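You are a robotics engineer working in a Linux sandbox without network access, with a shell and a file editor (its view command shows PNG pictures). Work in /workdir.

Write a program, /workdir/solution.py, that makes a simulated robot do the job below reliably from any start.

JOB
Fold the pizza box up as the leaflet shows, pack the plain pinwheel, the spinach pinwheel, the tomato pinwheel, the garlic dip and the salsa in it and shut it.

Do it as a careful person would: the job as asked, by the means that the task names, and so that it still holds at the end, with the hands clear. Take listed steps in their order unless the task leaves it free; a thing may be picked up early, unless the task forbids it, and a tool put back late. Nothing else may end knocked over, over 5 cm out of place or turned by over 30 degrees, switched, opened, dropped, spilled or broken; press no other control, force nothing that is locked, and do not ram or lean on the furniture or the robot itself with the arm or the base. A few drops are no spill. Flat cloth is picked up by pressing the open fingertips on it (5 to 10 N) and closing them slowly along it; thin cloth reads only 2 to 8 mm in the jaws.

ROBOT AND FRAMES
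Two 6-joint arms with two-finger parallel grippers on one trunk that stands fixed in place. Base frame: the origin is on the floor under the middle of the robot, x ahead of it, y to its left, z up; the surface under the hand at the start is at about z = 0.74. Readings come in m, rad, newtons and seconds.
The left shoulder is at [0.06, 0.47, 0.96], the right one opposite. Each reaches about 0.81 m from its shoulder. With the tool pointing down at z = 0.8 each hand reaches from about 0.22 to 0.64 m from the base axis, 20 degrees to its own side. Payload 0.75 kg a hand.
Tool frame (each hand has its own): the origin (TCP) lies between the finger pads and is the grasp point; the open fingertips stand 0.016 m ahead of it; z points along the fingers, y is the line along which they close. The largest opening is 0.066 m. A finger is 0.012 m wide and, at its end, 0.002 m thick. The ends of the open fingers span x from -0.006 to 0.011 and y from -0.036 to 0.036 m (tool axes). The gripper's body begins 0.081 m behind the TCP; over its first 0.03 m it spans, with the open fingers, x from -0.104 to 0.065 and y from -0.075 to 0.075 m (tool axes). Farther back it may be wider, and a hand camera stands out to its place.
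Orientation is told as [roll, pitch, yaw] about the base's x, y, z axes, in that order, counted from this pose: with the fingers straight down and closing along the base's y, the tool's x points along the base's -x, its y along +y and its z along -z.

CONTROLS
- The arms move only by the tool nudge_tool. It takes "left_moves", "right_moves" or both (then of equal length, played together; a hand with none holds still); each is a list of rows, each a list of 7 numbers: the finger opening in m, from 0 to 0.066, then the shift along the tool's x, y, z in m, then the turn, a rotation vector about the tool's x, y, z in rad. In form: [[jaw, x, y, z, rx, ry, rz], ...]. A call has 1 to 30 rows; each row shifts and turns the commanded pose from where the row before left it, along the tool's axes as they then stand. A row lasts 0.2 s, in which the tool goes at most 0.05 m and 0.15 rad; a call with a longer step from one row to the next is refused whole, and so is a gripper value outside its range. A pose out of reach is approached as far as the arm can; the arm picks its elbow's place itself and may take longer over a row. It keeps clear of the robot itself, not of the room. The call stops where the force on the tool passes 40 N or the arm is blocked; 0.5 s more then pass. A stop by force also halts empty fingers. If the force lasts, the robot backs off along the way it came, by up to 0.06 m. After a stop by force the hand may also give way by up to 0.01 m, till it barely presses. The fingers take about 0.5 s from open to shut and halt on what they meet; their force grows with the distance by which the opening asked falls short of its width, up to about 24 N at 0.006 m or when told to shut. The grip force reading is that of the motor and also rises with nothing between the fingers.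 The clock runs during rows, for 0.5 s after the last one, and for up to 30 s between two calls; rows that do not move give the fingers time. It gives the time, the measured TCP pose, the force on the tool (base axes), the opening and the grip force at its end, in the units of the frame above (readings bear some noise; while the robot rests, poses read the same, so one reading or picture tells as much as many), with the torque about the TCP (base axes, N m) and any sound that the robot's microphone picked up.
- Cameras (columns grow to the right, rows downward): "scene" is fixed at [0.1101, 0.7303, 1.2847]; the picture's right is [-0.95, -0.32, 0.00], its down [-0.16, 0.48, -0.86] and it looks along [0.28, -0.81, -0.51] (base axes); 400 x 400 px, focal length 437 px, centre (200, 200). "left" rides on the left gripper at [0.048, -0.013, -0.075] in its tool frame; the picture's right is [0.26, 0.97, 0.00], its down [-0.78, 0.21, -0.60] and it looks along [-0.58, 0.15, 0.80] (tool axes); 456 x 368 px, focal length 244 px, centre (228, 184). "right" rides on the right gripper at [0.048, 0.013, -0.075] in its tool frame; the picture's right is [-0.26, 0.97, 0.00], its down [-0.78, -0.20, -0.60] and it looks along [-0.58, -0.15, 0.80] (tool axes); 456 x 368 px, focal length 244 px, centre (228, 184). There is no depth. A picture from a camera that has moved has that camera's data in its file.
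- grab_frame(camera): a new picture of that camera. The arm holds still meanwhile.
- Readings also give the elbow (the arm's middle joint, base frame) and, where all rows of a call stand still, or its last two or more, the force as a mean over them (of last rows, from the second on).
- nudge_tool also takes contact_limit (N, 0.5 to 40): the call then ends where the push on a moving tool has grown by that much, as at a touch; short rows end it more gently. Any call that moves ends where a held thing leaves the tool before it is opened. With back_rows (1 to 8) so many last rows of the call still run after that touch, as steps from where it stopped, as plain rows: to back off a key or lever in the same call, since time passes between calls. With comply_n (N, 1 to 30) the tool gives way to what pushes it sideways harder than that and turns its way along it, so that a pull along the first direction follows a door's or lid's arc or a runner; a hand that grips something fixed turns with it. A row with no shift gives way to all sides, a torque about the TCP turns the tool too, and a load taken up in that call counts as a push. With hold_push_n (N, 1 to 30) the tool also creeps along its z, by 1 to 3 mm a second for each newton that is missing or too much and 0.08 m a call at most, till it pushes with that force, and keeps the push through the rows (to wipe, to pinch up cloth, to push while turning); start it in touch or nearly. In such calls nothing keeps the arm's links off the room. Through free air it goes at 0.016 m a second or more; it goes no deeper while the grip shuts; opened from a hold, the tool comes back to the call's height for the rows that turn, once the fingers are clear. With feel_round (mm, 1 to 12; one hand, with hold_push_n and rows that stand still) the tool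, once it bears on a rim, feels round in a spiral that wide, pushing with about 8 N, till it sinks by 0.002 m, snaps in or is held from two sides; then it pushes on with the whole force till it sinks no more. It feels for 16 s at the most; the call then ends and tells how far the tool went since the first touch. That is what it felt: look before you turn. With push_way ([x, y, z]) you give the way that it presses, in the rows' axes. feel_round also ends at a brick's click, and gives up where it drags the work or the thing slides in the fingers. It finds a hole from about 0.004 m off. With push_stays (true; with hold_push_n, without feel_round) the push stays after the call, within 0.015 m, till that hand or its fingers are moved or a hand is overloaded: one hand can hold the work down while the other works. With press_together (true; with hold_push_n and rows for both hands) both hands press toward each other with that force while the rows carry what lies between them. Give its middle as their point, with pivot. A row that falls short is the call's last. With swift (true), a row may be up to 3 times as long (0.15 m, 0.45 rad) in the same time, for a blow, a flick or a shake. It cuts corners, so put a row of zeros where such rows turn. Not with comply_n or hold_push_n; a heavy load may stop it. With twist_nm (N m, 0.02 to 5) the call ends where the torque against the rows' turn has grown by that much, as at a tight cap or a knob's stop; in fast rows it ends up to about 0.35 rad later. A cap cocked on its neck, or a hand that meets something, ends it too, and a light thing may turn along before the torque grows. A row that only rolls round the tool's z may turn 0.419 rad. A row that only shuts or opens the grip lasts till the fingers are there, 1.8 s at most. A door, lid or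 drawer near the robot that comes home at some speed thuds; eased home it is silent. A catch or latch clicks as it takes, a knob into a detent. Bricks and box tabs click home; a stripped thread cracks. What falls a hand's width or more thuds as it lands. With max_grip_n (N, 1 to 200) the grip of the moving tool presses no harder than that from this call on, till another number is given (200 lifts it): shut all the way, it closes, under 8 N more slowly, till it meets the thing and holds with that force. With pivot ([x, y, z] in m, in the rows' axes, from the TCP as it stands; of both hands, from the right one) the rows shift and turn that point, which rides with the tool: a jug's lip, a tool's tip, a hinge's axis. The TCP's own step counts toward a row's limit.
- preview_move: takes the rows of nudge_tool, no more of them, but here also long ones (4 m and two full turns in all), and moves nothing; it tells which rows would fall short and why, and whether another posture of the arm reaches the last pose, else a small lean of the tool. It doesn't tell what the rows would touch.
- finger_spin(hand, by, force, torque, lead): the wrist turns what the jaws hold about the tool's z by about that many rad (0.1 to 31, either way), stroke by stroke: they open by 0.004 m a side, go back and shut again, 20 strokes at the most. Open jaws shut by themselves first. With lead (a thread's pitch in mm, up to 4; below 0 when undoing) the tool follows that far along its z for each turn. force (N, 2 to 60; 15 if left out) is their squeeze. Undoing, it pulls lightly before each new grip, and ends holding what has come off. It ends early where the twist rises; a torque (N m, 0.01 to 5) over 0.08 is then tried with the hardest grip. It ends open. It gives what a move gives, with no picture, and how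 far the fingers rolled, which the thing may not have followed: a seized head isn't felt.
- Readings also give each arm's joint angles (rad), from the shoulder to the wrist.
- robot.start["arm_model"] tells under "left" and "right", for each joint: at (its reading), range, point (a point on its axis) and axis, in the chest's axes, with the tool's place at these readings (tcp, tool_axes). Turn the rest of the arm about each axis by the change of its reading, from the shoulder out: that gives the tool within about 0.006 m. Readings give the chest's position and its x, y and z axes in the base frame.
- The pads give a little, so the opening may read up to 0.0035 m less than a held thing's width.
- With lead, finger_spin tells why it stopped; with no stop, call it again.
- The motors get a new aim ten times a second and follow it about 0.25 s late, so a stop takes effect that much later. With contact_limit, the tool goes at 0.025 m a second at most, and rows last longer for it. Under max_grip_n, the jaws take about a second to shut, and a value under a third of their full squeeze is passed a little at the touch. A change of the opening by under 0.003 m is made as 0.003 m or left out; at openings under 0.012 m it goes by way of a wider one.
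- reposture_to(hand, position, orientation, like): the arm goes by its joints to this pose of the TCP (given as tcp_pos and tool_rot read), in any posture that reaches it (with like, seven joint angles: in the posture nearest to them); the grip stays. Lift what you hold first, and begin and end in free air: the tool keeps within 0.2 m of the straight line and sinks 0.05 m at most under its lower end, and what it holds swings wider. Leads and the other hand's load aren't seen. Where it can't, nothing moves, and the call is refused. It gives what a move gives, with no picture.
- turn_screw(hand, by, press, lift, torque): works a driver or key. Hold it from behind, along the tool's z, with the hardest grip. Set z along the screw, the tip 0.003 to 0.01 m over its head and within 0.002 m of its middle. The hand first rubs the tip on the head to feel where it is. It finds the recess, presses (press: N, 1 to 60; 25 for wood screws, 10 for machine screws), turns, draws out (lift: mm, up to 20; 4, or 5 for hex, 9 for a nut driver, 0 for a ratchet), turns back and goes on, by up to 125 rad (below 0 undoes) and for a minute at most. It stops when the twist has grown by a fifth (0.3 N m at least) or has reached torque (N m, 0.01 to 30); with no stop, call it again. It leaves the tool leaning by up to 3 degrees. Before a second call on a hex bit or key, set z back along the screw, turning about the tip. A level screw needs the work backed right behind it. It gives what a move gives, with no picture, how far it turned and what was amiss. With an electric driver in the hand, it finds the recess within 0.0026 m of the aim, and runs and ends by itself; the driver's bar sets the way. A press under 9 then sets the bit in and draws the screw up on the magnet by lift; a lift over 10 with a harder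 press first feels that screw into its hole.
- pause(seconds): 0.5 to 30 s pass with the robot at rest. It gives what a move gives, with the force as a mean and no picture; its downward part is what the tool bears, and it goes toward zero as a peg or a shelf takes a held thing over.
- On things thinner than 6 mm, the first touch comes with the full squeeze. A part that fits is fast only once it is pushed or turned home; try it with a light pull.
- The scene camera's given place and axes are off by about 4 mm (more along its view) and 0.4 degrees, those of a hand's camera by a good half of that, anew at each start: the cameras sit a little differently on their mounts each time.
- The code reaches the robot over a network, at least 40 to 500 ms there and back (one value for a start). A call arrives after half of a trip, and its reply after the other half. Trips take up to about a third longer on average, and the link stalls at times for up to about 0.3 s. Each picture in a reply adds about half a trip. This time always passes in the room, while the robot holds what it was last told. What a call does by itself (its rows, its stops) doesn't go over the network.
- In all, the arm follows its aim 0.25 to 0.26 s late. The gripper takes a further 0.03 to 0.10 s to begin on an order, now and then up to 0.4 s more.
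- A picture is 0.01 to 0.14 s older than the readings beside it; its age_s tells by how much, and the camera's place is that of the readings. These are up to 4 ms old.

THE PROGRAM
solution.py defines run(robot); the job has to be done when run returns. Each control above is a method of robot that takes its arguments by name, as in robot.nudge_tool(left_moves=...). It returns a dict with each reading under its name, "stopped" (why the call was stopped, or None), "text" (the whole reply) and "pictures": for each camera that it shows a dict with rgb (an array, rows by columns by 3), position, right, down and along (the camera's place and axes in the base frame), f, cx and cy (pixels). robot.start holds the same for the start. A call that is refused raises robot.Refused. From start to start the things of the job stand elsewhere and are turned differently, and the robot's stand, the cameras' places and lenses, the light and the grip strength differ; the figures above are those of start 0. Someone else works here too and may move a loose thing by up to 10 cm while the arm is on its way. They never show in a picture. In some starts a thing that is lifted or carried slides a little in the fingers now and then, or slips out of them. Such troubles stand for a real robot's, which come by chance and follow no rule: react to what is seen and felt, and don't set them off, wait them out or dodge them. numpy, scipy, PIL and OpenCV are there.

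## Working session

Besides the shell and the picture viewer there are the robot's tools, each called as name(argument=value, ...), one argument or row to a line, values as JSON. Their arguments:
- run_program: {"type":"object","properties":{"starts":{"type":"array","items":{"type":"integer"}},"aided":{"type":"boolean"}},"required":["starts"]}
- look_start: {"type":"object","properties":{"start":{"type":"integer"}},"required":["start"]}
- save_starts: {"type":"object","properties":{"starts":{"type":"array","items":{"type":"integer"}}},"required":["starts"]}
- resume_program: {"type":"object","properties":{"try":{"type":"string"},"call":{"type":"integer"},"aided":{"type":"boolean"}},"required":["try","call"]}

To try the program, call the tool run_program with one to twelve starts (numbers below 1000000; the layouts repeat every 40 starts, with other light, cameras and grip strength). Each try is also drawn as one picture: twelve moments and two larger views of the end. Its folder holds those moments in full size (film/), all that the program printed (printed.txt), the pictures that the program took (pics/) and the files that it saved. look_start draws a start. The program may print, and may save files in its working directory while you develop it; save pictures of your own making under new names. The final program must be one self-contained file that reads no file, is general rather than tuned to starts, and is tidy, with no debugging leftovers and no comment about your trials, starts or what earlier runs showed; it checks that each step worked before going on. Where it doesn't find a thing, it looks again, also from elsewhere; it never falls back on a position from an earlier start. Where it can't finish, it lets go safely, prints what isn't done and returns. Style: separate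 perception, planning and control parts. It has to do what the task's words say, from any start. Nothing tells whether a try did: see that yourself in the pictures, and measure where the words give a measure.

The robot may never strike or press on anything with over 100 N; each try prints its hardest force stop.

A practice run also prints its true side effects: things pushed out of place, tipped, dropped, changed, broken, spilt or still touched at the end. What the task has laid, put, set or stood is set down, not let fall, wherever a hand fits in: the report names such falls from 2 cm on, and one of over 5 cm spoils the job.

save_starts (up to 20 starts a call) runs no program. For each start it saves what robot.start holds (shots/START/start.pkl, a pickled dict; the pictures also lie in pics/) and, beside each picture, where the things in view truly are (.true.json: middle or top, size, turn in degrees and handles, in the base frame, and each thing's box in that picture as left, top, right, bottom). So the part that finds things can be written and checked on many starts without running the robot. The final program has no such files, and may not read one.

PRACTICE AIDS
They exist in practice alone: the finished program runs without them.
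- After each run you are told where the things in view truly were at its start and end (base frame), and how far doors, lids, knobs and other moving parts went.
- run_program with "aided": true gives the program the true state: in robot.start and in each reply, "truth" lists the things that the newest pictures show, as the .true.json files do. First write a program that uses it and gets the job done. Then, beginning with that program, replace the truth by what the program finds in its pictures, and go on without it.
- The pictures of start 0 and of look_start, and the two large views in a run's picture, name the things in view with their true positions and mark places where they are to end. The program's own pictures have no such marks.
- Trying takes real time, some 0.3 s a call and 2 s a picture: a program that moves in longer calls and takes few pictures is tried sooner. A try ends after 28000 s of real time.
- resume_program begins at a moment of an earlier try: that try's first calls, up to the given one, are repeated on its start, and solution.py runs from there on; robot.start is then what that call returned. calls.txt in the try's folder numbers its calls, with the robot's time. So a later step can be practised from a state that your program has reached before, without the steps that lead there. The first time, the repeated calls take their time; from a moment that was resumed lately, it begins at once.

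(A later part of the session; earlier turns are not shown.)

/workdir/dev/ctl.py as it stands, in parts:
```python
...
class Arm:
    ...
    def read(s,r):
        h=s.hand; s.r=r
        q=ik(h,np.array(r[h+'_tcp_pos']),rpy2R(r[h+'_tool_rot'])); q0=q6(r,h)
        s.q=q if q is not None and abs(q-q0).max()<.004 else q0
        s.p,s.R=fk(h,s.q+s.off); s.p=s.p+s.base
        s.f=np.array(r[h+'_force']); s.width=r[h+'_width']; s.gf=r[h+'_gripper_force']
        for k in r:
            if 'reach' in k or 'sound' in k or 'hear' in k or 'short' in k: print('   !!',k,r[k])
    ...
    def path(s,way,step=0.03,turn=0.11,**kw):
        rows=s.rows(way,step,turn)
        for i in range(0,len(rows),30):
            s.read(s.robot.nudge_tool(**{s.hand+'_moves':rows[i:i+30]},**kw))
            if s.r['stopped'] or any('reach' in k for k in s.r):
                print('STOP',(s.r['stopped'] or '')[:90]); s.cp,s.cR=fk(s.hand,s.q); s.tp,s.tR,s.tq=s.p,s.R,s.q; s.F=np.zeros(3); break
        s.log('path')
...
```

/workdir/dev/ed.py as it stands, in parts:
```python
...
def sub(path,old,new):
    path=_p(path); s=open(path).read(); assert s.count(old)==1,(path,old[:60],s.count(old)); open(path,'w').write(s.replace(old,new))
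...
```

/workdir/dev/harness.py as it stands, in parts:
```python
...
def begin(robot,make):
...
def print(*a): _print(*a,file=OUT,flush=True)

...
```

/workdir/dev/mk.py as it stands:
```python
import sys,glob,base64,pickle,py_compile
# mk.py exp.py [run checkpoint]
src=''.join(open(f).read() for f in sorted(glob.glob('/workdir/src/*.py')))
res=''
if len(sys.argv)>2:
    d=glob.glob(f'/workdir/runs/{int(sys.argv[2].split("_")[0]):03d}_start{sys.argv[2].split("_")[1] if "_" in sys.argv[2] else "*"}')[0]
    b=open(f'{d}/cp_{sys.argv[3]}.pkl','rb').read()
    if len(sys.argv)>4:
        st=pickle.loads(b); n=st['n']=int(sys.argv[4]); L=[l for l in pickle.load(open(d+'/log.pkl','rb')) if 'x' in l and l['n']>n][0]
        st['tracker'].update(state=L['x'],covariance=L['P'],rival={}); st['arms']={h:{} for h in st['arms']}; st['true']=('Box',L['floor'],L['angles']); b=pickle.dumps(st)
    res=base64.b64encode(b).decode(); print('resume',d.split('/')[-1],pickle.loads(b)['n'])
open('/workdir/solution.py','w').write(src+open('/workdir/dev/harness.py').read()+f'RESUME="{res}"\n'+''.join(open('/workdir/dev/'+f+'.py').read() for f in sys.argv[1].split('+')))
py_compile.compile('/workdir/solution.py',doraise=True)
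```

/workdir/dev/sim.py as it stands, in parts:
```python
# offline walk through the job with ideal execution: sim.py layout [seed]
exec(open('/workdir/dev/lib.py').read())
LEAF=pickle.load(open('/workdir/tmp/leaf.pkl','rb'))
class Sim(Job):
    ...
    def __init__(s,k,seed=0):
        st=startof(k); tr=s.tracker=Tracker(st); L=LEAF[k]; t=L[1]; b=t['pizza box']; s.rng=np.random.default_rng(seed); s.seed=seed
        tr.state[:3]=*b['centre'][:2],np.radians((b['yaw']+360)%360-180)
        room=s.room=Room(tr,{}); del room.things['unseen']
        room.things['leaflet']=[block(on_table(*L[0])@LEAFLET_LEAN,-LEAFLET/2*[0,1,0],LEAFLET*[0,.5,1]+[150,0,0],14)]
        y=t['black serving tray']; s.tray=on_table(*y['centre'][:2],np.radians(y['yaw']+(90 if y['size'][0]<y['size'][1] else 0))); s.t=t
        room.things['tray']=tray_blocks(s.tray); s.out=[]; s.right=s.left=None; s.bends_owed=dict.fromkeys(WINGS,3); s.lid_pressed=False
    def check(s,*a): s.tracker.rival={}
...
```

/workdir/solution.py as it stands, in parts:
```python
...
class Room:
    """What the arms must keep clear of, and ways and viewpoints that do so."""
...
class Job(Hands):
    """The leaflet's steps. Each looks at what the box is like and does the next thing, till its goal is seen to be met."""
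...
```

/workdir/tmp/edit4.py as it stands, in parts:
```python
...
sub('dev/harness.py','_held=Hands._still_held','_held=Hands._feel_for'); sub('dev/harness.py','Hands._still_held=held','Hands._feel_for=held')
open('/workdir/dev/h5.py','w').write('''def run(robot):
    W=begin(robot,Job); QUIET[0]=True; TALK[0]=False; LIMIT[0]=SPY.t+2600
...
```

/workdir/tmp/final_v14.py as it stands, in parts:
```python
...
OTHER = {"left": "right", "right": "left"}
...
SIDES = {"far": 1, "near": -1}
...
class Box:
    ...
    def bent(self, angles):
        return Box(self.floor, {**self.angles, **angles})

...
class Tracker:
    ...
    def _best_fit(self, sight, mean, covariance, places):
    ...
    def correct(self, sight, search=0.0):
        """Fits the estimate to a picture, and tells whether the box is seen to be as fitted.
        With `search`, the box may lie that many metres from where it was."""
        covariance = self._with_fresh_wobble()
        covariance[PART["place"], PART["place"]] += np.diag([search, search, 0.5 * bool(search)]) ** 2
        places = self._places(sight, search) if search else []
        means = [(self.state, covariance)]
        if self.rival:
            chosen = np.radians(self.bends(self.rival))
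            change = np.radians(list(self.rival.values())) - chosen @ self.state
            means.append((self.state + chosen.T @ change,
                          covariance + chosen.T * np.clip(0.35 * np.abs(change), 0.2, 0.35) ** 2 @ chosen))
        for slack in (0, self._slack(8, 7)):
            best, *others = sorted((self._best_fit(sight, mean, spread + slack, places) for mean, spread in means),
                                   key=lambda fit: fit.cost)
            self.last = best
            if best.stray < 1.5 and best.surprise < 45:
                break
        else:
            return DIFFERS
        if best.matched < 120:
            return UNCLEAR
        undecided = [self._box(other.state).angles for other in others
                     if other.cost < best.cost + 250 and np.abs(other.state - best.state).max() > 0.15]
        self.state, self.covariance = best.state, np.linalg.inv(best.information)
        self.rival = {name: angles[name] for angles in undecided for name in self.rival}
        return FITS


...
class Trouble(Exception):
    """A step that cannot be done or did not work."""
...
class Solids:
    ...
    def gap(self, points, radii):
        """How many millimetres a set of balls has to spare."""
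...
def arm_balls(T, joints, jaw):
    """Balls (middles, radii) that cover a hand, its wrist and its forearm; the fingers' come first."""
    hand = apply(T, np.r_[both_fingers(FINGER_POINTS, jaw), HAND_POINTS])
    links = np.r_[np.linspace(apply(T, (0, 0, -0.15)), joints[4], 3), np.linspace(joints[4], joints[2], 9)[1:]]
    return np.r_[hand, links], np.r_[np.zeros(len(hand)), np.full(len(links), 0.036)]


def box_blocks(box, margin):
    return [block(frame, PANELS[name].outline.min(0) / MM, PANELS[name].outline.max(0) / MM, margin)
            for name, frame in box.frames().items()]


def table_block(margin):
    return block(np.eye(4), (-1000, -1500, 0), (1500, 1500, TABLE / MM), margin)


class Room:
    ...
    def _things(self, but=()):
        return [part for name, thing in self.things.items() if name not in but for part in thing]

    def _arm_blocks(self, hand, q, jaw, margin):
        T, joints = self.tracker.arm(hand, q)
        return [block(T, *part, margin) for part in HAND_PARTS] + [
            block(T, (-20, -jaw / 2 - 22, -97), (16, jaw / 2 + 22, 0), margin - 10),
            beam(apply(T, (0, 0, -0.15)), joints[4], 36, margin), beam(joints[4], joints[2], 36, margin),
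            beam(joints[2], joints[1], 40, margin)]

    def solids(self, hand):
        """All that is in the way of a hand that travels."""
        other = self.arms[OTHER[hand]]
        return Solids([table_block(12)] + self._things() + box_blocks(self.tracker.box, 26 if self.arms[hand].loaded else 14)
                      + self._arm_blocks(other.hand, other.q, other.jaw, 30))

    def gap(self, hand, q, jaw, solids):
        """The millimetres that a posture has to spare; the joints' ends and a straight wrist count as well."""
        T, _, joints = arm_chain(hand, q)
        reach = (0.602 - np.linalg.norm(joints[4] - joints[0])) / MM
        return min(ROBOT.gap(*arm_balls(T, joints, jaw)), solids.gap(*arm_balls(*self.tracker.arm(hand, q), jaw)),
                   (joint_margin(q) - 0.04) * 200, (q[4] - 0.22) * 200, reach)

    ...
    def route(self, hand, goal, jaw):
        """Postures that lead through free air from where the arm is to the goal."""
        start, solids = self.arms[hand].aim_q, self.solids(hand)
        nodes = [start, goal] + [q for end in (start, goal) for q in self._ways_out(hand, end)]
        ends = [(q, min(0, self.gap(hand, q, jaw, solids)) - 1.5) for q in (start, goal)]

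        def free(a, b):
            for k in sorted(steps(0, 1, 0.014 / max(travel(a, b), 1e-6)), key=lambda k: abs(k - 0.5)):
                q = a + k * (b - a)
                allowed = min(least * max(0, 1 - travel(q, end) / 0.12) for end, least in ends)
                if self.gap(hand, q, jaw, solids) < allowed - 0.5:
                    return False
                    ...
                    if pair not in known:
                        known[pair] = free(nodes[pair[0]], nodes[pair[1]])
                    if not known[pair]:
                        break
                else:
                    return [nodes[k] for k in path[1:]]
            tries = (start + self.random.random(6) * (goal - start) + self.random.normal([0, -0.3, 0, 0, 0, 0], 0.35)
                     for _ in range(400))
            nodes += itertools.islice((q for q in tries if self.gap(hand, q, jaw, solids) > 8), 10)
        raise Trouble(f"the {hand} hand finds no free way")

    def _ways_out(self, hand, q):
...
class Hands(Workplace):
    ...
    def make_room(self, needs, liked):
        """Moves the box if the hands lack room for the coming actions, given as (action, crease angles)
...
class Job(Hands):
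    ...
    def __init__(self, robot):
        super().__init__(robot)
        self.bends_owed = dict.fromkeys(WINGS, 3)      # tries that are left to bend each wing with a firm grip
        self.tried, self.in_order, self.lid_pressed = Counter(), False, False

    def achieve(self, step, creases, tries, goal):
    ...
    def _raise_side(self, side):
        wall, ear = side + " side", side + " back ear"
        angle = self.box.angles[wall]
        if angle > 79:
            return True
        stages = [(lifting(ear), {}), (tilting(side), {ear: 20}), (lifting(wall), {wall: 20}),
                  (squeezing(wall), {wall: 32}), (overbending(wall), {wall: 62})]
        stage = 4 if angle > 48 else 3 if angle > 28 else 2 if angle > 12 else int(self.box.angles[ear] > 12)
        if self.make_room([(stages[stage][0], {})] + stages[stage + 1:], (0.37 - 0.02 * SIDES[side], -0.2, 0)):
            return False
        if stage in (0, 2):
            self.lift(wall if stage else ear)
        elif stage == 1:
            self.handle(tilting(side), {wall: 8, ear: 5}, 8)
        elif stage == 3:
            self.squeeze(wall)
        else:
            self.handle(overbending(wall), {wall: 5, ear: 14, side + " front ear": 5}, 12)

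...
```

```bash
cd /workdir && python3 - <<'E'
import sys; sys.path.insert(0,'/workdir/dev')
from ed import *
sub('b_see','''            best, *others = sorted((self._best_fit(sight, mean, spread + slack, places) for mean, spread in means),
                                   key=lambda fit: fit.cost)
''','''            fits = [self._best_fit(sight, mean, spread + slack, places) for mean, spread in means]
            best, *others = fits[::-1] if fits[-1].cost < fits[0].cost - 60 else fits     # a tie is no reason to change
''')
sub('c_plan','''    def solids(self, hand):
        """All that is in the way of a hand that travels."""
        other = self.arms[OTHER[hand]]
        return Solids([table_block(12)] + self._things() + box_blocks(self.tracker.box, 26 if self.arms[hand].loaded else 14)
                      + self._arm_blocks(other.hand, other.q, other.jaw, 30))
''','''    def solids(self, hand, wary=True):
        """All that is in the way of a hand that travels, and if `wary`, all that may be."""
        other = self.arms[OTHER[hand]]
        return Solids([table_block(12)] + self._things() + box_blocks(self.tracker.box, 26 if self.arms[hand].loaded else 14)
                      + self._arm_blocks(other.hand, other.q, other.jaw, 30) + (self._unsure_blocks(hand) if wary else []))

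    def _unsure_blocks(self, hand):
        """The panels at the angles between the estimate and its rival, except where the hand is now."""
        box, rival, arm = self.tracker.box, self.tracker.rival, self.arms[hand]
        balls, blocks = arm_balls(*self.tracker.arm(hand, arm.aim_q), arm.jaw), []
        for share in (0.25, 0.5, 0.75, 1) if rival else ():
            shape = box.bent({name: (1 - share) * box.angles[name] + share * angle for name, angle in rival.items()})
            blocks += [part for part, known in zip(box_blocks(shape, 14), box_blocks(box, 14))
                       if not np.allclose(part[0], known[0]) and Solids([part]).gap(*balls) > 0]
        return blocks
''')
sub('c_plan','''        start, solids = self.arms[hand].aim_q, self.solids(hand)
        nodes =''','''        way = self._route(hand, goal, jaw, self.solids(hand)) or self._route(hand, goal, jaw, self.solids(hand, wary=False))
        if not way:
            raise Trouble(f"the {hand} hand finds no free way")
        return way

    def _route(self, hand, goal, jaw, solids):
        start = self.arms[hand].aim_q
        nodes =''')
sub('c_plan','''> 8), 10)
        raise Trouble(f"the {hand} hand finds no free way")
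''','''> 8), 10)
        return None
''')
sub('f_job','''        self.tried, self.in_order, self.lid_pressed = Counter(), False, False
''','''        self.tried, self.in_order, self.lid_pressed, self.ear_tried = Counter(), False, False, False
''')
sub('f_job','''        stage = 4 if angle > 48 else 3 if angle > 28 else 2 if angle > 12 else int(self.box.angles[ear] > 12)
        if self.make_room([(stages[stage][0], {})] + stages[stage + 1:], (0.37 - 0.02 * SIDES[side], -0.2, 0)):
            return False
''','''        ear_ready = self.box.angles[ear] > (21 if self.ear_tried else 12)     # an ear that got away is lifted higher
        stage = 4 if angle > 48 else 3 if angle > 28 else 2 if angle > 12 else int(ear_ready)
        self.ear_tried = stage == 1
        if self.make_room([(stages[stage][0], {})] + stages[stage + 1:], (0.37 - 0.02 * SIDES[side], -0.2, 0)):
            self.ear_tried = False
            return False
''')
E
sed -i 's/s.lid_pressed=False$/s.lid_pressed=False; s.ear_tried=False/' dev/sim.py
grep -n "^def edge_lift" -A24 src/c_plan2.py; cat dev/h5.py; grep -n "solids(" src/*.py; python3 tmp/t_275.py | tail -6 | cut -c1-150
```

```text
31:def edge_lift(name, flip, along, box):
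32-    """One finger presses the card down just inside a crease while the other drags the panel's edge up."""
33-    crease, angle, length = box.crease(name), box.angles[name], PANELS[name].length
34-    inner = max(-12, length - 62.3)
35-    width, level = length * np.cos(np.radians(angle)) - inner, -1.8
36-    first = level if angle < 5 else 1
37-
38-    def at(up, lean, opening, jaw=None, newtons=0):
39-        return Step(at_crease(crease, inner, along, up + CARD / 2, 90 + lean, flip, offset=opening / 2),
40-                    jaw, down(newtons, flip * 10))
41-
42-    return Plan("right", name, at(0, level, OPEN).pose, box.bent({name: angle + 12}),
43-                near=[at(55, level, OPEN, OPEN), at(8 + length * np.sin(np.radians(angle)), level, OPEN)],
44-                press=[at(4, level, OPEN), at(0, level, OPEN), at(0, level, OPEN, None, 11), at(0, level, OPEN, None, 22)]
45-                + ([at(0, first, width + 3, width + 3, 22)] if angle >= 5 else []),
46-                shut=[at(0, first, width, 0, 22)],
47-                work=[at(0, lean, width, None, 22 - lean / 3.5) for lean in (*steps(first, 12, 2), *steps(12, 42, 3.5))],
48-                leave=[at(1, 25, OPEN, OPEN), at(35, 17, OPEN)])
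49-
50-
51-def squeeze_up(name, flip, along, box):
52-    """One finger presses the floor down while the other pushes a slanting wall upright; both then bend it further."""
53-    crease = box.crease(name)
54-
55-    def at(up, jaw, newtons=0):
def run(robot):
    W=begin(robot,Job); QUIET[0]=True; TALK[0]=False; LIMIT[0]=SPY.t+2600
    stages=[('s',W.get_bearings),('a',W.raise_sides),('b',partial(W.turn_ears_in,'front')),('c',W.roll_front_wall),('d',partial(W.turn_ears_in,'back')),
            ('e',W.raise_lid_flaps),('f',W.raise_back_wall),('g',W.pack),('h',W.shut)]
    if 'e' in getattr(W,'done',''): W.bends_owed=dict.fromkeys(WINGS,0)
    try:
        for name,f in stages:
            if name in getattr(W,'done',''): continue
            ONLY[:]=[] if name in 'sabc' else ["FBE","NBE","BW","L","FWi","NWi","FL"]
            f(); snap(); W.done=getattr(W,'done','')+name; print(SPY.n,'DONE',name,'t=%.0f'%SPY.t,describe(truth()),goods(W) if name in 'gh' else ''); checkpoint(name,W)
        W.clear_hands(); snap(); print('END',describe(truth()))
    except (Trouble,Enough) as t: print('TROUBLE',repr(t))
    finally: savelog()
src/c_plan.py:146:    def solids(self, hand, wary=True):
src/c_plan.py:242:        way = self._route(hand, goal, jaw, self.solids(hand)) or self._route(hand, goal, jaw, self.solids(hand, wary=False))
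src/c_plan.py:292:        solids, found = self.solids(hand), []
429_r fits m274 s0.5 z0 [380 -101 1] BW=29 L=0 FWi=1 NWi=-1 FL=-0 rival {'back wall': 0} gap 68 sd 10.0 8.0 tip [383.  -5. 867.]
431_r fits m443 s0.4 z0 [380 -101 0] BW=29 L=0 FWi=1 NWi=-1 FL=-0 rival {'back wall': 0} gap 74 sd 10.0 8.0 tip [378.  -3. 867.]
438_r fits m269 s1.1 z4 [380 -102 0] BW=-3 L=14 FWi=1 NWi=-1 FL=-0 rival {} gap 0 sd 2.4 2.9 tip [ 496. -336.  787.]
440_r diff m91 s2.2 z1 [377 -104 -1] BW=-3 L=20 FWi=1 NWi=-1 FL=-0 rival {} gap 29 sd 2.4 2.9 tip [ 500. -392.  818.]
441_r fits m180 s1.4 z1 [390 -66 -9] BW=-2 L=12 FWi=1 NWi=-0 FL=-0 rival {} gap 29 sd 1.8 1.9 tip [ 500. -392.  818.]
444_r diff m7 s28.6 z0 [394 -67 -8] BW=-2 L=12 FWi=1 NWi=-0 FL=-0 rival {} gap 45 sd 1.8 1.9 tip [ 476. -367.  808.]
```

```bash
cd /workdir && python3 - <<'E'
s=open('/workdir/dev/h5.py').read()
s=s.replace("def run(robot):\n    W=begin(robot,Job);","""_rs=Job._raise_side; _forced=set()
def _rs2(self,side):
    if side not in _forced and 12<self.box.angles[side+' back ear']<=21 and self.box.angles[side+' side']<=12: _forced.add(side); self.ear_tried=True; print('FORCED relift')
    return _rs(self,side)
Job._raise_side=_rs2
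_ro=Room._route
def _ro2(self,*a):
    w=_ro(self,*a)
    if not w: print('NOWAY',self.tracker.rival)
    return w
Room._route=_ro2
def run(robot):
    W=begin(robot,Job);""")
open('/workdir/dev/h21.py','w').write(s)
E
python3 dev/mk.py h21 && python3 -m py_compile solution.py && timeout 400 python3 dev/sim.py 3,17 0 | cut -c1-200
```

```text
3/0 [381 -163 11] A [390 -220 5] lift far back ear:5 lift far side:5 sq:5 B [360 -220 -5] C [350 -170 -0] roll:7 D E [375 -100 0] F G H 19s
17/0 [364 -60 -23] A [390 -200 -0] B [360 -220 -5] C [380 -150 -0] D E [375 -100 0] F G H 12s
```

run_program(
  starts=[275,276,268,38,270,207,203,26],
  aided=true,
)

```text
start 275: the program ran to its end; ended at 1564 s after 650 calls; force stops 0; side effects: none; picture: runs/082_start275/film.png
truly, at the start (base frame, m): pizza box middle [0.451, -0.189, 0.741], turned 154.0 degrees; plain pinwheel middle [0.341, 0.157, 0.754], turned 87.0 degrees; pizza box inside top [0.45, -0.191, 0.743], turned 154.0 degrees; spinach pinwheel middle [0.426, 0.153, 0.754], turned 157.0 degrees; tomato pinwheel middle [0.511, 0.149, 0.754], turned -133.0 degrees; garlic dip middle [0.385, 0.237, 0.754], turned -93.0 degrees; salsa middle [0.475, 0.232, 0.754], turned -93.0 degrees; pizza box right side middle [0.342, -0.136, 0.741], turned to 0.0 degrees (shut 90.0, open 0.0); pizza box right front ear middle [0.399, -0.021, 0.741], turned to -0.0 degrees (shut 90.0, open 0.0); pizza box front wall middle [0.507, -0.076, 0.741], turned to -0.0 degrees (shut 90.0, open 0.0); pizza box wall top middle [0.519, -0.051, 0.741], turned to -0.0 degrees (shut 90.0, open 0.0); pizza box right back ear middle [0.287, -0.249, 0.741], turned to 0.0 degrees (shut 90.0, open 0.0); black serving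 tray middle [0.428, 0.194, 0.746], turned -93.0 degrees; pizza box inner wall middle [0.531, -0.026, 0.741], turned to 0.0 degrees (shut 90.0, open 0.0); pizza box back wall middle [0.396, -0.303, 0.741], turned to -0.0 degrees (shut 90.0, open 0.0); small orange t-shirt middle [0.472, 0.418, 0.772], its own corners (two of the hem, then the upper outer ends) [[0.551, 0.423, 0.741], [0.479, 0.415, 0.741], [0.423, 0.517, 0.741], [0.527, 0.341, 0.741]], the middle of its top edge [0.388, 0.441, 0.745], 20% lying open
truly, at the end (base frame, m): pizza box middle [0.382, -0.105, 0.741], turned -174.0 degrees; plain pinwheel middle [0.425, -0.135, 0.753], turned 153.0 degrees; pizza box inside top [0.382, -0.106, 0.743], turned -174.0 degrees; spinach pinwheel middle [0.345, -0.151, 0.753], turned 54.0 degrees; tomato pinwheel middle [0.375, -0.099, 0.753], turned -160.0 degrees; garlic dip middle [0.415, -0.059, 0.753], turned 146.0 degrees; salsa middle [0.337, -0.065, 0.753], turned 133.0 degrees; small orange t-shirt middle [0.472, 0.418, 0.772], its own corners (two of the hem, then the upper outer ends) [[0.551, 0.423, 0.741], [0.479, 0.415, 0.741], [0.423, 0.517, 0.741], [0.527, 0.341, 0.741]], the middle of its top edge [0.388, 0.441, 0.745], 20% lying open; pizza box right back ear middle [0.324, -0.21, 0.766], turned to 89.4 degrees (shut 90.0, open 0.0)
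truly, parts that move: pizza box right side turns from 90 (shut) to 0 (open) degrees: 0 at the start, -0.1 to 144 on the way, 89.6 at the end; pizza box right front ear turns from 90 (shut) to 0 (open) degrees: -0 at the start, -17.8 to 145.9 on the way, 89.6 at the end; pizza box front wall turns from 90 (shut) to 0 (open) degrees: -0 at the start, -0 to 92.8 on the way, 89.4 at the end; pizza box wall top turns from 90 (shut) to 0 (open) degrees: -0 at the start, -0 to 96.3 on the way, 93.1 at the end; pizza box right back ear turns from 90 (shut) to 0 (open) degrees: 0 at the start, -20.2 to 140.2 on the way, 89.4 at the end; pizza box inner wall turns from 90 (shut) to 0 (open) degrees: 0 at the start, 0 to 108.3 on the way, 86.1 at the end; pizza box back wall turns from 90 (shut) to 0 (open) degrees: -0 at the start, -2.9 to 90.5 on the way, 87.5 at the end; pizza box left side turns from 90 (shut) to 0 (open) degrees: 0 at the start, -0.1 to 143.9 on the way, 89.6 at the end

start 276: the program ran to its end; ended at 1850 s after 756 calls; force stops 0; side effects: none; picture: runs/082_start276/film.png
truly, at the start (base frame, m): pizza box middle [0.455, -0.089, 0.741], turned -167.0 degrees; plain pinwheel middle [0.522, 0.264, 0.754], turned -121.0 degrees; pizza box inside top [0.455, -0.091, 0.743], turned -167.0 degrees; spinach pinwheel middle [0.449, 0.308, 0.754], turned -51.0 degrees; tomato pinwheel middle [0.376, 0.351, 0.754], turned 19.0 degrees; garlic dip middle [0.446, 0.214, 0.754], turned 59.0 degrees; salsa middle [0.369, 0.26, 0.754], turned 59.0 degrees; pizza box right front ear middle [0.308, 0.008, 0.741], turned to -0.0 degrees (shut 90.0, open 0.0); pizza box front wall middle [0.427, 0.034, 0.741], turned to -0.0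 degrees (shut 90.0, open 0.0); pizza box right side middle [0.336, -0.116, 0.741], turned to 0.0 degrees (shut 90.0, open 0.0); pizza box wall top middle [0.421, 0.061, 0.741], turned to -0.0 degrees (shut 90.0, open 0.0); pizza box inner wall middle [0.415, 0.088, 0.741], turned to 0.0 degrees (shut 90.0, open 0.0); black serving tray middle [0.428, 0.273, 0.746], turned 59.0 degrees; small orange t-shirt middle [0.472, 0.518, 0.772], its own corners (two of the hem, then the upper outer ends) [[0.551, 0.523, 0.741], [0.479, 0.515, 0.741], [0.423, 0.617, 0.741], [0.527, 0.441, 0.741]], the middle of its top edge [0.388, 0.541, 0.745], 20% lying open; pizza box left front ear middle [0.545, 0.061, 0.741], turned to -0.0 degrees (shut 90.0, open 0.0); pizza box right back ear middle [0.364, -0.239, 0.741], turned to 0.0 degrees (shut 90.0, open 0.0)
truly, at the end (base frame, m): pizza box middle [0.369, -0.104, 0.741], turned 179.0 degrees; plain pinwheel middle [0.408, -0.136, 0.753], turned 154.0 degrees; pizza box inside top [0.369, -0.106, 0.743], turned 179.0 degrees; spinach pinwheel middle [0.327, -0.143, 0.753], turned -170.0 degrees; tomato pinwheel middle [0.366, -0.098, 0.753], turned -73.0 degrees; garlic dip middle [0.405, -0.061, 0.753], turned 60.0 degrees; salsa middle [0.326, -0.058, 0.753], turned 56.0 degrees; small orange t-shirt middle [0.472, 0.518, 0.772], its own corners (two of the hem, then the upper outer ends) [[0.551, 0.523, 0.741], [0.479, 0.515, 0.741], [0.423, 0.617, 0.741], [0.527, 0.441, 0.741]], the middle of its top edge [0.388, 0.541, 0.745], 20% lying open; black serving tray middle [0.428, 0.273, 0.746], turned 59.0 degrees; pizza box right back ear middle [0.299, -0.202, 0.766], turned to 89.4 degrees (shut 90.0, open 0.0)
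truly, parts that move: pizza box right front ear turns from 90 (shut) to 0 (open) degrees: -0 at the start, -16.8 to 147.6 on the way, 89.6 at the end; pizza box front wall turns from 90 (shut) to 0 (open) degrees: -0 at the start, -0 to 92.7 on the way, 89.4 at the end; pizza box right side turns from 90 (shut) to 0 (open) degrees: 0 at the start, -0.1 to 143.6 on the way, 89.6 at the end; pizza box wall top turns from 90 (shut) to 0 (open) degrees: -0 at the start, -0.4 to 96.6 on the way, 90.9 at the end; pizza box inner wall turns from 90 (shut) to 0 (open) degrees: 0 at the start, 0 to 110.2 on the way, 88.2 at the end; pizza box left front ear turns from 90 (shut) to 0 (open) degrees: -0 at the start, -18.2 to 147.7 on the way, 89.6 at the end; pizza box right back ear turns from 90 (shut) to 0 (open) degrees: 0 at the start, -18.7 to 136 on the way, 89.4 at the end; pizza box left side turns from 90 (shut) to 0 (open) degrees: 0 at the start, -0.1 to 144.2 on the way, 89.6 at the end

start 268: the program ran to its end; ended at 1592 s after 643 calls; force stops 0; side effects: none; picture: runs/082_start268/film.png
truly, at the start (base frame, m): pizza box middle [0.386, -0.069, 0.741], turned -176.0 degrees; plain pinwheel middle [0.538, 0.294, 0.754], turned -89.0 degrees; pizza box inside top [0.386, -0.071, 0.743], turned -176.0 degrees; spinach pinwheel middle [0.453, 0.292, 0.754], turned -19.0 degrees; tomato pinwheel middle [0.368, 0.291, 0.754], turned 51.0 degrees; garlic dip middle [0.499, 0.211, 0.754], turned 91.0 degrees; salsa middle [0.409, 0.21, 0.754], turned 91.0 degrees; pizza box right front ear middle [0.256, 0.05, 0.741], turned to -0.0 degrees (shut 90.0, open 0.0); pizza box right side middle [0.265, -0.077, 0.741], turned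 to 0.0 degrees (shut 90.0, open 0.0); pizza box front wall middle [0.377, 0.057, 0.741], turned to -0.0 degrees (shut 90.0, open 0.0); pizza box wall top middle [0.375, 0.085, 0.741], turned to -0.0 degrees (shut 90.0, open 0.0); pizza box inner wall middle [0.373, 0.112, 0.741], turned to 0.0 degrees (shut 90.0, open 0.0); pizza box right back ear middle [0.274, -0.203, 0.741], turned to 0.0 degrees (shut 90.0, open 0.0); small orange t-shirt middle [0.422, 0.468, 0.772], its own corners (two of the hem, then the upper outer ends) [[0.501, 0.473, 0.741], [0.429, 0.465, 0.741], [0.373, 0.567, 0.741], [0.477, 0.391, 0.741]], the middle of its top edge [0.338, 0.491, 0.745], 20% lying open; black serving tray middle [0.454, 0.251, 0.746], turned 91.0 degrees; pizza box back wall middle [0.395, -0.195, 0.741], turned to -0.0 degrees (shut 90.0, open 0.0)
truly, at the end (base frame, m): pizza box middle [0.372, -0.105, 0.741], turned -177.0 degrees; plain pinwheel middle [0.411, -0.136, 0.753], turned 153.0 degrees; pizza box inside top [0.373, -0.106, 0.743], turned -177.0 degrees; spinach pinwheel middle [0.333, -0.143, 0.753], turned -162.0 degrees; tomato pinwheel middle [0.368, -0.096, 0.753], turned -78.0 degrees; garlic dip middle [0.405, -0.057, 0.753], turned 63.0 degrees; salsa middle [0.327, -0.06, 0.753], turned 85.0 degrees; small orange t-shirt middle [0.422, 0.468, 0.772], its own corners (two of the hem, then the upper outer ends) [[0.501, 0.473, 0.741], [0.429, 0.465, 0.741], [0.373, 0.567, 0.741], [0.477, 0.391, 0.741]], the middle of its top edge [0.338, 0.491, 0.745], 20% lying open; pizza box right back ear middle [0.309, -0.207, 0.766], turned to 89.4 degrees (shut 90.0, open 0.0)
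truly, parts that move: pizza box right front ear turns from 90 (shut) to 0 (open) degrees: -0 at the start, -17.2 to 146.4 on the way, 89.6 at the end; pizza box right side turns from 90 (shut) to 0 (open) degrees: 0 at the start, -0.3 to 143.7 on the way, 89.6 at the end; pizza box front wall turns from 90 (shut) to 0 (open) degrees: -0 at the start, -0 to 93.2 on the way, 89.4 at the end; pizza box wall top turns from 90 (shut) to 0 (open) degrees: -0 at the start, -0.1 to 97.2 on the way, 92 at the end; pizza box inner wall turns from 90 (shut) to 0 (open) degrees: 0 at the start, 0 to 101.6 on the way, 87.1 at the end; pizza box right back ear turns from 90 (shut) to 0 (open) degrees: 0 at the start, -19.1 to 140.7 on the way, 89.4 at the end; pizza box back wall turns from 90 (shut) to 0 (open) degrees: -0 at the start, -2.9 to 90.5 on the way, 87.8 at the end; pizza box left front ear turns from 90 (shut) to 0 (open) degrees: -0 at the start, -21.4 to 143.2 on the way, 89.6 at the end

start 38: the program ran to its end; ended at 1664 s after 646 calls; force stops 0; side effects: none; picture: runs/082_start38/film.png
truly, at the start (base frame, m): pizza box middle [0.354, -0.035, 0.741], turned -153.0 degrees; plain pinwheel middle [0.364, 0.279, 0.754], turned 102.0 degrees; pizza box inside top [0.355, -0.037, 0.743], turned -153.0 degrees; spinach pinwheel middle [0.448, 0.297, 0.754], turned 172.0 degrees; tomato pinwheel middle [0.531, 0.314, 0.754], turned -118.0 degrees; garlic dip middle [0.386, 0.367, 0.754], turned -78.0 degrees; salsa middle [0.474, 0.386, 0.754], turned -78.0 degrees; small orange t-shirt middle [0.422, 0.568, 0.772], its own corners (two of the hem, then the upper outer ends) [[0.501, 0.573, 0.741], [0.429, 0.565, 0.741],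 [0.372, 0.667, 0.741], [0.477, 0.492, 0.741]], the middle of its top edge [0.338, 0.591, 0.745], 20% lying open; black serving tray middle [0.439, 0.337, 0.746], turned -78.0 degrees; pizza box right side middle [0.246, -0.09, 0.741], turned to 0.0 degrees (shut 90.0, open 0.0); pizza box front wall middle [0.298, 0.078, 0.741], turned to -0.0 degrees (shut 90.0, open 0.0); pizza box wall top middle [0.285, 0.102, 0.741], turned to -0.0 degrees (shut 90.0, open 0.0); pizza box inner wall middle [0.273, 0.127, 0.741], turned to 0.0 degrees (shut 90.0, open 0.0); pizza box left side middle [0.463, 0.019, 0.741], turned to 0.0 degrees (shut 90.0, open 0.0); pizza box back wall middle [0.411, -0.148, 0.741], turned to -0.0 degrees (shut 90.0, open 0.0); pizza box right back ear middle [0.303, -0.202, 0.741], turned to 0.0 degrees (shut 90.0, open 0.0)
truly, at the end (base frame, m): pizza box middle [0.378, -0.1, 0.741], turned -179.0 degrees; plain pinwheel middle [0.415, -0.13, 0.753], turned 151.0 degrees; pizza box inside top [0.378, -0.101, 0.743], turned -179.0 degrees; spinach pinwheel middle [0.336, -0.142, 0.753], turned 156.0 degrees; tomato pinwheel middle [0.371, -0.094, 0.753], turned -162.0 degrees; garlic dip middle [0.415, -0.057, 0.753], turned 142.0 degrees; salsa middle [0.336, -0.042, 0.753], turned 125.0 degrees; small orange t-shirt middle [0.422, 0.568, 0.772], its own corners (two of the hem, then the upper outer ends) [[0.501, 0.573, 0.741], [0.429, 0.565, 0.741], [0.372, 0.667, 0.741], [0.477, 0.492, 0.741]], the middle of its top edge [0.338, 0.591, 0.745], 20% lying open; black serving tray middle [0.439, 0.337, 0.746], turned -78.0 degrees; pizza box right back ear middle [0.311, -0.199, 0.766], turned to 89.6 degrees (shut 90.0, open 0.0)
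truly, parts that move: pizza box right side turns from 90 (shut) to 0 (open) degrees: 0 at the start, -0.1 to 143.1 on the way, 89.6 at the end; pizza box front wall turns from 90 (shut) to 0 (open) degrees: -0 at the start, -0 to 93.3 on the way, 89.4 at the end; pizza box wall top turns from 90 (shut) to 0 (open) degrees: -0 at the start, -0 to 95 on the way, 92.7 at the end; pizza box inner wall turns from 90 (shut) to 0 (open) degrees: 0 at the start, 0 to 101.5 on the way, 86.4 at the end; pizza box left side turns from 90 (shut) to 0 (open) degrees: 0 at the start, -0.1 to 143.2 on the way, 89.6 at the end; pizza box back wall turns from 90 (shut) to 0 (open) degrees: -0 at the start, -10.7 to 90.5 on the way, 89.4 at the end; pizza box right back ear turns from 90 (shut) to 0 (open) degrees: 0 at the start, -17.6 to 138.8 on the way, 89.6 at the end; pizza box left front ear turns from 90 (shut) to 0 (open) degrees: -0 at the start, -14.9 to 145.4 on the way, 89.6 at the end

start 270: the program ran to its end; ended at 1793 s after 716 calls; force stops 0; side effects: none; picture: runs/082_start270/film.png
truly, at the start (base frame, m): pizza box middle [0.394, -0.211, 0.741], turned 164.0 degrees; plain pinwheel middle [0.447, 0.158, 0.754], turned -80.0 degrees; pizza box inside top [0.394, -0.213, 0.743], turned 164.0 degrees; spinach pinwheel middle [0.363, 0.143, 0.754], turned -10.0 degrees; tomato pinwheel middle [0.279, 0.129, 0.754], turned 60.0 degrees; garlic dip middle [0.422, 0.071, 0.754], turned 100.0 degrees; salsa middle [0.333, 0.055, 0.754], turned 100.0 degrees; pizza box front wall middle [0.43, -0.09, 0.741], turned to -0.0 degrees (shut 90.0, open 0.0); pizza box wall top middle [0.438, -0.063, 0.741], turned to -0.0 degrees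 (shut 90.0, open 0.0); pizza box right front ear middle [0.314, -0.055, 0.741], turned to -0.0 degrees (shut 90.0, open 0.0); pizza box inner wall middle [0.446, -0.037, 0.741], turned to 0.0 degrees (shut 90.0, open 0.0); pizza box right side middle [0.278, -0.177, 0.741], turned to 0.0 degrees (shut 90.0, open 0.0); pizza box left front ear middle [0.546, -0.123, 0.741], turned to -0.0 degrees (shut 90.0, open 0.0); pizza box left side middle [0.51, -0.246, 0.741], turned to 0.0 degrees (shut 90.0, open 0.0); black serving tray middle [0.37, 0.103, 0.746], turned 100.0 degrees; pizza box back wall middle [0.358, -0.332, 0.741], turned to -0.0 degrees (shut 90.0, open 0.0)
truly, at the end (base frame, m): pizza box middle [0.37, -0.118, 0.741], turned -173.0 degrees; plain pinwheel middle [0.412, -0.15, 0.753], turned -178.0 degrees; pizza box inside top [0.371, -0.12, 0.743], turned -173.0 degrees; spinach pinwheel middle [0.333, -0.164, 0.753], turned -32.0 degrees; tomato pinwheel middle [0.364, -0.114, 0.753], turned 79.0 degrees; garlic dip middle [0.403, -0.069, 0.753], turned 88.0 degrees; salsa middle [0.323, -0.076, 0.753], turned 91.0 degrees; small orange t-shirt middle [0.422, 0.368, 0.772], its own corners (two of the hem, then the upper outer ends) [[0.501, 0.373, 0.741], [0.429, 0.365, 0.741], [0.373, 0.467, 0.741], [0.477, 0.291, 0.741]], the middle of its top edge [0.338, 0.391, 0.745], 20% lying open; pizza box right back ear middle [0.313, -0.224, 0.766], turned to 89.5 degrees (shut 90.0, open 0.0); pizza box back wall middle [0.382, -0.22, 0.766], turned to 89.0 degrees (shut 90.0, open 0.0)
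truly, parts that move: pizza box front wall turns from 90 (shut) to 0 (open) degrees: -0 at the start, -0 to 92.2 on the way, 89.4 at the end; pizza box wall top turns from 90 (shut) to 0 (open) degrees: -0 at the start, -0 to 97 on the way, 91.9 at the end; pizza box right front ear turns from 90 (shut) to 0 (open) degrees: -0 at the start, -17.1 to 149.4 on the way, 89.6 at the end; pizza box inner wall turns from 90 (shut) to 0 (open) degrees: 0 at the start, 0 to 109.3 on the way, 87.3 at the end; pizza box right side turns from 90 (shut) to 0 (open) degrees: 0 at the start, -0.1 to 143.7 on the way, 89.5 at the end; pizza box left front ear turns from 90 (shut) to 0 (open) degrees: -0 at the start, -20.6 to 145.5 on the way, 89.6 at the end; pizza box left side turns from 90 (shut) to 0 (open) degrees: 0 at the start, -0.2 to 145 on the way, 89.7 at the end; pizza box back wall turns from 90 (shut) to 0 (open) degrees: -0 at the start, -2.9 to 90.5 on the way, 89 at the end

start 207: the program ran to its end; ended at 1628 s after 670 calls; force stops 0; side effects: none; picture: runs/082_start207/film.png
truly, at the start (base frame, m): pizza box middle [0.391, -0.166, 0.741], turned -171.0 degrees; plain pinwheel middle [0.412, 0.098, 0.754], turned 103.0 degrees; pizza box inside top [0.392, -0.167, 0.743], turned -171.0 degrees; spinach pinwheel middle [0.494, 0.117, 0.754], turned 173.0 degrees; tomato pinwheel middle [0.577, 0.137, 0.754], turned -117.0 degrees; garlic dip middle [0.432, 0.187, 0.754], turned -77.0 degrees; salsa middle [0.519, 0.207, 0.754], turned -77.0 degrees; pizza box right front ear middle [0.253, -0.057, 0.741], turned to -0.0 degrees (shut 90.0, open 0.0); pizza box right side middle [0.272, -0.184, 0.741], turned to 0.0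 degrees (shut 90.0, open 0.0); pizza box front wall middle [0.373, -0.041, 0.741], turned to -0.0 degrees (shut 90.0, open 0.0); pizza box wall top middle [0.369, -0.013, 0.741], turned to -0.0 degrees (shut 90.0, open 0.0); pizza box inner wall middle [0.365, 0.014, 0.741], turned to 0.0 degrees (shut 90.0, open 0.0); black serving tray middle [0.485, 0.157, 0.746], turned -77.0 degrees; small orange t-shirt middle [0.472, 0.418, 0.772], its own corners (two of the hem, then the upper outer ends) [[0.551, 0.423, 0.741], [0.479, 0.415, 0.741], [0.422, 0.517, 0.741], [0.527, 0.342, 0.741]], the middle of its top edge [0.388, 0.441, 0.745], 20% lying open; pizza box right back ear middle [0.29, -0.308, 0.741], turned to 0.0 degrees (shut 90.0, open 0.0); pizza box left front ear middle [0.492, -0.022, 0.741], turned to -0.0 degrees (shut 90.0, open 0.0)
truly, at the end (base frame, m): pizza box middle [0.377, -0.103, 0.741], turned -178.0 degrees; plain pinwheel middle [0.414, -0.137, 0.753], turned 137.0 degrees; pizza box inside top [0.377, -0.105, 0.743], turned -178.0 degrees; spinach pinwheel middle [0.336, -0.143, 0.753], turned 142.0 degrees; tomato pinwheel middle [0.372, -0.099, 0.753], turned -150.0 degrees; garlic dip middle [0.409, -0.057, 0.753], turned -100.0 degrees; salsa middle [0.331, -0.058, 0.753], turned -118.0 degrees; small orange t-shirt middle [0.472, 0.418, 0.772], its own corners (two of the hem, then the upper outer ends) [[0.551, 0.423, 0.741], [0.479, 0.415, 0.741], [0.422, 0.517, 0.741], [0.527, 0.342, 0.741]], the middle of its top edge [0.388, 0.441, 0.745], 20% lying open; pizza box right back ear middle [0.312, -0.204, 0.766], turned to 89.4 degrees (shut 90.0, open 0.0); pizza box back wall middle [0.381, -0.205, 0.766], turned to 87.4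 degrees (shut 90.0, open 0.0)
truly, parts that move: pizza box right front ear turns from 90 (shut) to 0 (open) degrees: -0 at the start, -17.9 to 147.1 on the way, 89.6 at the end; pizza box right side turns from 90 (shut) to 0 (open) degrees: 0 at the start, -0.1 to 144 on the way, 89.6 at the end; pizza box front wall turns from 90 (shut) to 0 (open) degrees: -0 at the start, -0 to 92.4 on the way, 89.4 at the end; pizza box wall top turns from 90 (shut) to 0 (open) degrees: -0 at the start, -0 to 96.8 on the way, 90.6 at the end; pizza box inner wall turns from 90 (shut) to 0 (open) degrees: 0 at the start, 0 to 110.2 on the way, 88.6 at the end; pizza box right back ear turns from 90 (shut) to 0 (open) degrees: 0 at the start, -20.7 to 141.8 on the way, 89.4 at the end; pizza box left front ear turns from 90 (shut) to 0 (open) degrees: -0 at the start, -20.5 to 147.2 on the way, 89.6 at the end; pizza box left side turns from 90 (shut) to 0 (open) degrees: 0 at the start, -0.5 to 145 on the way, 89.6 at the end

start 203: the program ran to its end; ended at 1712 s after 636 calls; force stops 0; side effects: none; picture: runs/082_start203/film.png
truly, at the start (base frame, m): pizza box middle [0.381, -0.163, 0.741], turned -169.0 degrees; plain pinwheel middle [0.525, 0.194, 0.754], turned -84.0 degrees; pizza box inside top [0.382, -0.165, 0.743], turned -169.0 degrees; spinach pinwheel middle [0.44, 0.184, 0.754], turned -14.0 degrees; tomato pinwheel middle [0.356, 0.175, 0.754], turned 56.0 degrees; garlic dip middle [0.494, 0.108, 0.754], turned 96.0 degrees; salsa middle [0.404, 0.098, 0.754], turned 96.0 degrees; black serving tray middle [0.445, 0.144, 0.746], turned 96.0 degrees; small orange t-shirt middle [0.422, 0.418, 0.772], its own corners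 (two of the hem, then the upper outer ends) [[0.501, 0.423, 0.741], [0.429, 0.415, 0.741], [0.373, 0.517, 0.741], [0.477, 0.341, 0.741]], the middle of its top edge [0.338, 0.441, 0.745], 20% lying open; pizza box front wall middle [0.357, -0.039, 0.741], turned to -0.0 degrees (shut 90.0, open 0.0); pizza box right side middle [0.263, -0.186, 0.741], turned to 0.0 degrees (shut 90.0, open 0.0); pizza box wall top middle [0.352, -0.012, 0.741], turned to -0.0 degrees (shut 90.0, open 0.0); pizza box inner wall middle [0.346, 0.015, 0.741], turned to 0.0 degrees (shut 90.0, open 0.0); pizza box left side middle [0.5, -0.139, 0.741], turned to 0.0 degrees (shut 90.0, open 0.0); pizza box left front ear middle [0.475, -0.014, 0.741], turned to -0.0 degrees (shut 90.0, open 0.0); pizza box back wall middle [0.406, -0.287, 0.741], turned to -0.0 degrees (shut 90.0, open 0.0)
truly, at the end (base frame, m): pizza box middle [0.381, -0.106, 0.741], turned -173.0 degrees; plain pinwheel middle [0.421, -0.136, 0.753], turned -92.0 degrees; pizza box inside top [0.381, -0.107, 0.743], turned -173.0 degrees; spinach pinwheel middle [0.345, -0.149, 0.753], turned -47.0 degrees; tomato pinwheel middle [0.377, -0.101, 0.753], turned 60.0 degrees; garlic dip middle [0.414, -0.058, 0.753], turned 76.0 degrees; salsa middle [0.337, -0.065, 0.753], turned 77.0 degrees; small orange t-shirt middle [0.422, 0.418, 0.772], its own corners (two of the hem, then the upper outer ends) [[0.501, 0.423, 0.741], [0.429, 0.415, 0.741], [0.373, 0.517, 0.741], [0.477, 0.341, 0.741]], the middle of its top edge [0.338, 0.441, 0.745], 20% lying open; pizza box right back ear middle [0.324, -0.212, 0.766], turned to 89.5 degrees (shut 90.0, open 0.0)
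truly, parts that move: pizza box front wall turns from 90 (shut) to 0 (open) degrees: -0 at the start, -0 to 92.2 on the way, 89.4 at the end; pizza box right side turns from 90 (shut) to 0 (open) degrees: 0 at the start, -0.1 to 143.4 on the way, 89.6 at the end; pizza box wall top turns from 90 (shut) to 0 (open) degrees: -0 at the start, -0 to 96.8 on the way, 90.2 at the end; pizza box inner wall turns from 90 (shut) to 0 (open) degrees: 0 at the start, 0 to 101.7 on the way, 89 at the end; pizza box left side turns from 90 (shut) to 0 (open) degrees: 0 at the start, -0.1 to 145.4 on the way, 89.6 at the end; pizza box left front ear turns from 90 (shut) to 0 (open) degrees: -0 at the start, -21.6 to 145.9 on the way, 89.6 at the end; pizza box back wall turns from 90 (shut) to 0 (open) degrees: -0 at the start, -3 to 90.5 on the way, 88.3 at the end; pizza box right back ear turns from 90 (shut) to 0 (open) degrees: 0 at the start, -19.1 to 138.7 on the way, 89.5 at the end

start 26: the program ran to its end; ended at 628 s after 292 calls; force stops 0; side effects: none; picture: runs/082_start26/film.png
truly, at the start (base frame, m): pizza box middle [0.393, -0.1, 0.741], turned -162.0 degrees; plain pinwheel middle [0.55, 0.261, 0.754], turned -87.0 degrees; pizza box inside top [0.394, -0.101, 0.743], turned -162.0 degrees; spinach pinwheel middle [0.465, 0.256, 0.754], turned -17.0 degrees; tomato pinwheel middle [0.38, 0.252, 0.754], turned 53.0 degrees; garlic dip middle [0.514, 0.177, 0.754], turned 93.0 degrees; salsa middle [0.425, 0.172, 0.754], turned 93.0 degrees; pizza box right side middle [0.278, -0.138, 0.741], turned to 0.0 degrees (shut 90.0, open 0.0); pizza box front wall middle [0.354, 0.02, 0.741], turned to -0.0 degrees (shut 90.0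, open 0.0); pizza box right front ear middle [0.238, -0.016, 0.741], turned to -0.0 degrees (shut 90.0, open 0.0); black serving tray middle [0.467, 0.215, 0.746], turned 93.0 degrees; pizza box wall top middle [0.345, 0.047, 0.741], turned to -0.0 degrees (shut 90.0, open 0.0); pizza box back wall middle [0.432, -0.22, 0.741], turned to -0.0 degrees (shut 90.0, open 0.0); pizza box right back ear middle [0.317, -0.257, 0.741], turned to 0.0 degrees (shut 90.0, open 0.0); pizza box inner wall middle [0.336, 0.073, 0.741], turned to 0.0 degrees (shut 90.0, open 0.0); pizza box left side middle [0.508, -0.062, 0.741], turned to 0.0 degrees (shut 90.0, open 0.0)
truly, at the end (base frame, m): pizza box middle [0.469, -0.089, 0.742], turned 157.0 degrees; plain pinwheel middle [0.555, 0.268, 0.754], turned -89.0 degrees; pizza box inside top [0.468, -0.091, 0.743], turned 157.0 degrees; spinach pinwheel middle [0.469, 0.266, 0.754], turned -19.0 degrees; tomato pinwheel middle [0.384, 0.264, 0.754], turned 51.0 degrees; garlic dip middle [0.516, 0.185, 0.754], turned 91.0 degrees; salsa middle [0.426, 0.183, 0.754], turned 91.0 degrees; pizza box right back ear middle [0.311, -0.152, 0.758], turned to 37.4 degrees (shut 90.0, open 0.0); pizza box right lid wing middle [0.268, -0.276, 0.742], turned to 0.1 degrees (shut 90.0, open 0.0); pizza box lid middle [0.372, -0.316, 0.741], turned to 0.0 degrees (shut 90.0, open 0.0); pizza box back wall middle [0.419, -0.205, 0.742], turned to -0.0 degrees (shut 90.0, open 0.0); pizza box right side middle [0.358, -0.041, 0.742], turned to -0.0 degrees (shut 90.0, open 0.0); pizza box lid flap middle [0.326, -0.424, 0.742], turned to 0.1 degrees (shut 90.0, open 0.0); pizza box left lid wing middle [0.473, -0.363, 0.742], turned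 to 0.0 degrees (shut 90.0, open 0.0); pizza box left back ear middle [0.531, -0.252, 0.742], turned to 0.0 degrees (shut 90.0, open 0.0); pizza box left side middle [0.58, -0.137, 0.742], turned to 0.0 degrees (shut 90.0, open 0.0)
truly, parts that move: pizza box right side turns from 90 (shut) to 0 (open) degrees: 0 at the start, -0.1 to 0 on the way, -0 at the end; pizza box front wall turns from 90 (shut) to 0 (open) degrees: -0 at the start, -0 to 0.3 on the way, -0 at the end; pizza box right front ear turns from 90 (shut) to 0 (open) degrees: -0 at the start, -0 to 0.4 on the way, 0.3 at the end; pizza box wall top turns from 90 (shut) to 0 (open) degrees: -0 at the start, -0 to -0 on the way, -0 at the end; pizza box back wall turns from 90 (shut) to 0 (open) degrees: -0 at the start, -1.1 to -0 on the way, -0 at the end; pizza box right back ear turns from 90 (shut) to 0 (open) degrees: 0 at the start, 0 to 67.4 on the way, 37.4 at the end; pizza box inner wall turns from 90 (shut) to 0 (open) degrees: 0 at the start, 0 to 0 on the way, 0 at the end; pizza box left side turns from 90 (shut) to 0 (open) degrees: 0 at the start, 0 to 0 on the way, 0 at the end
```

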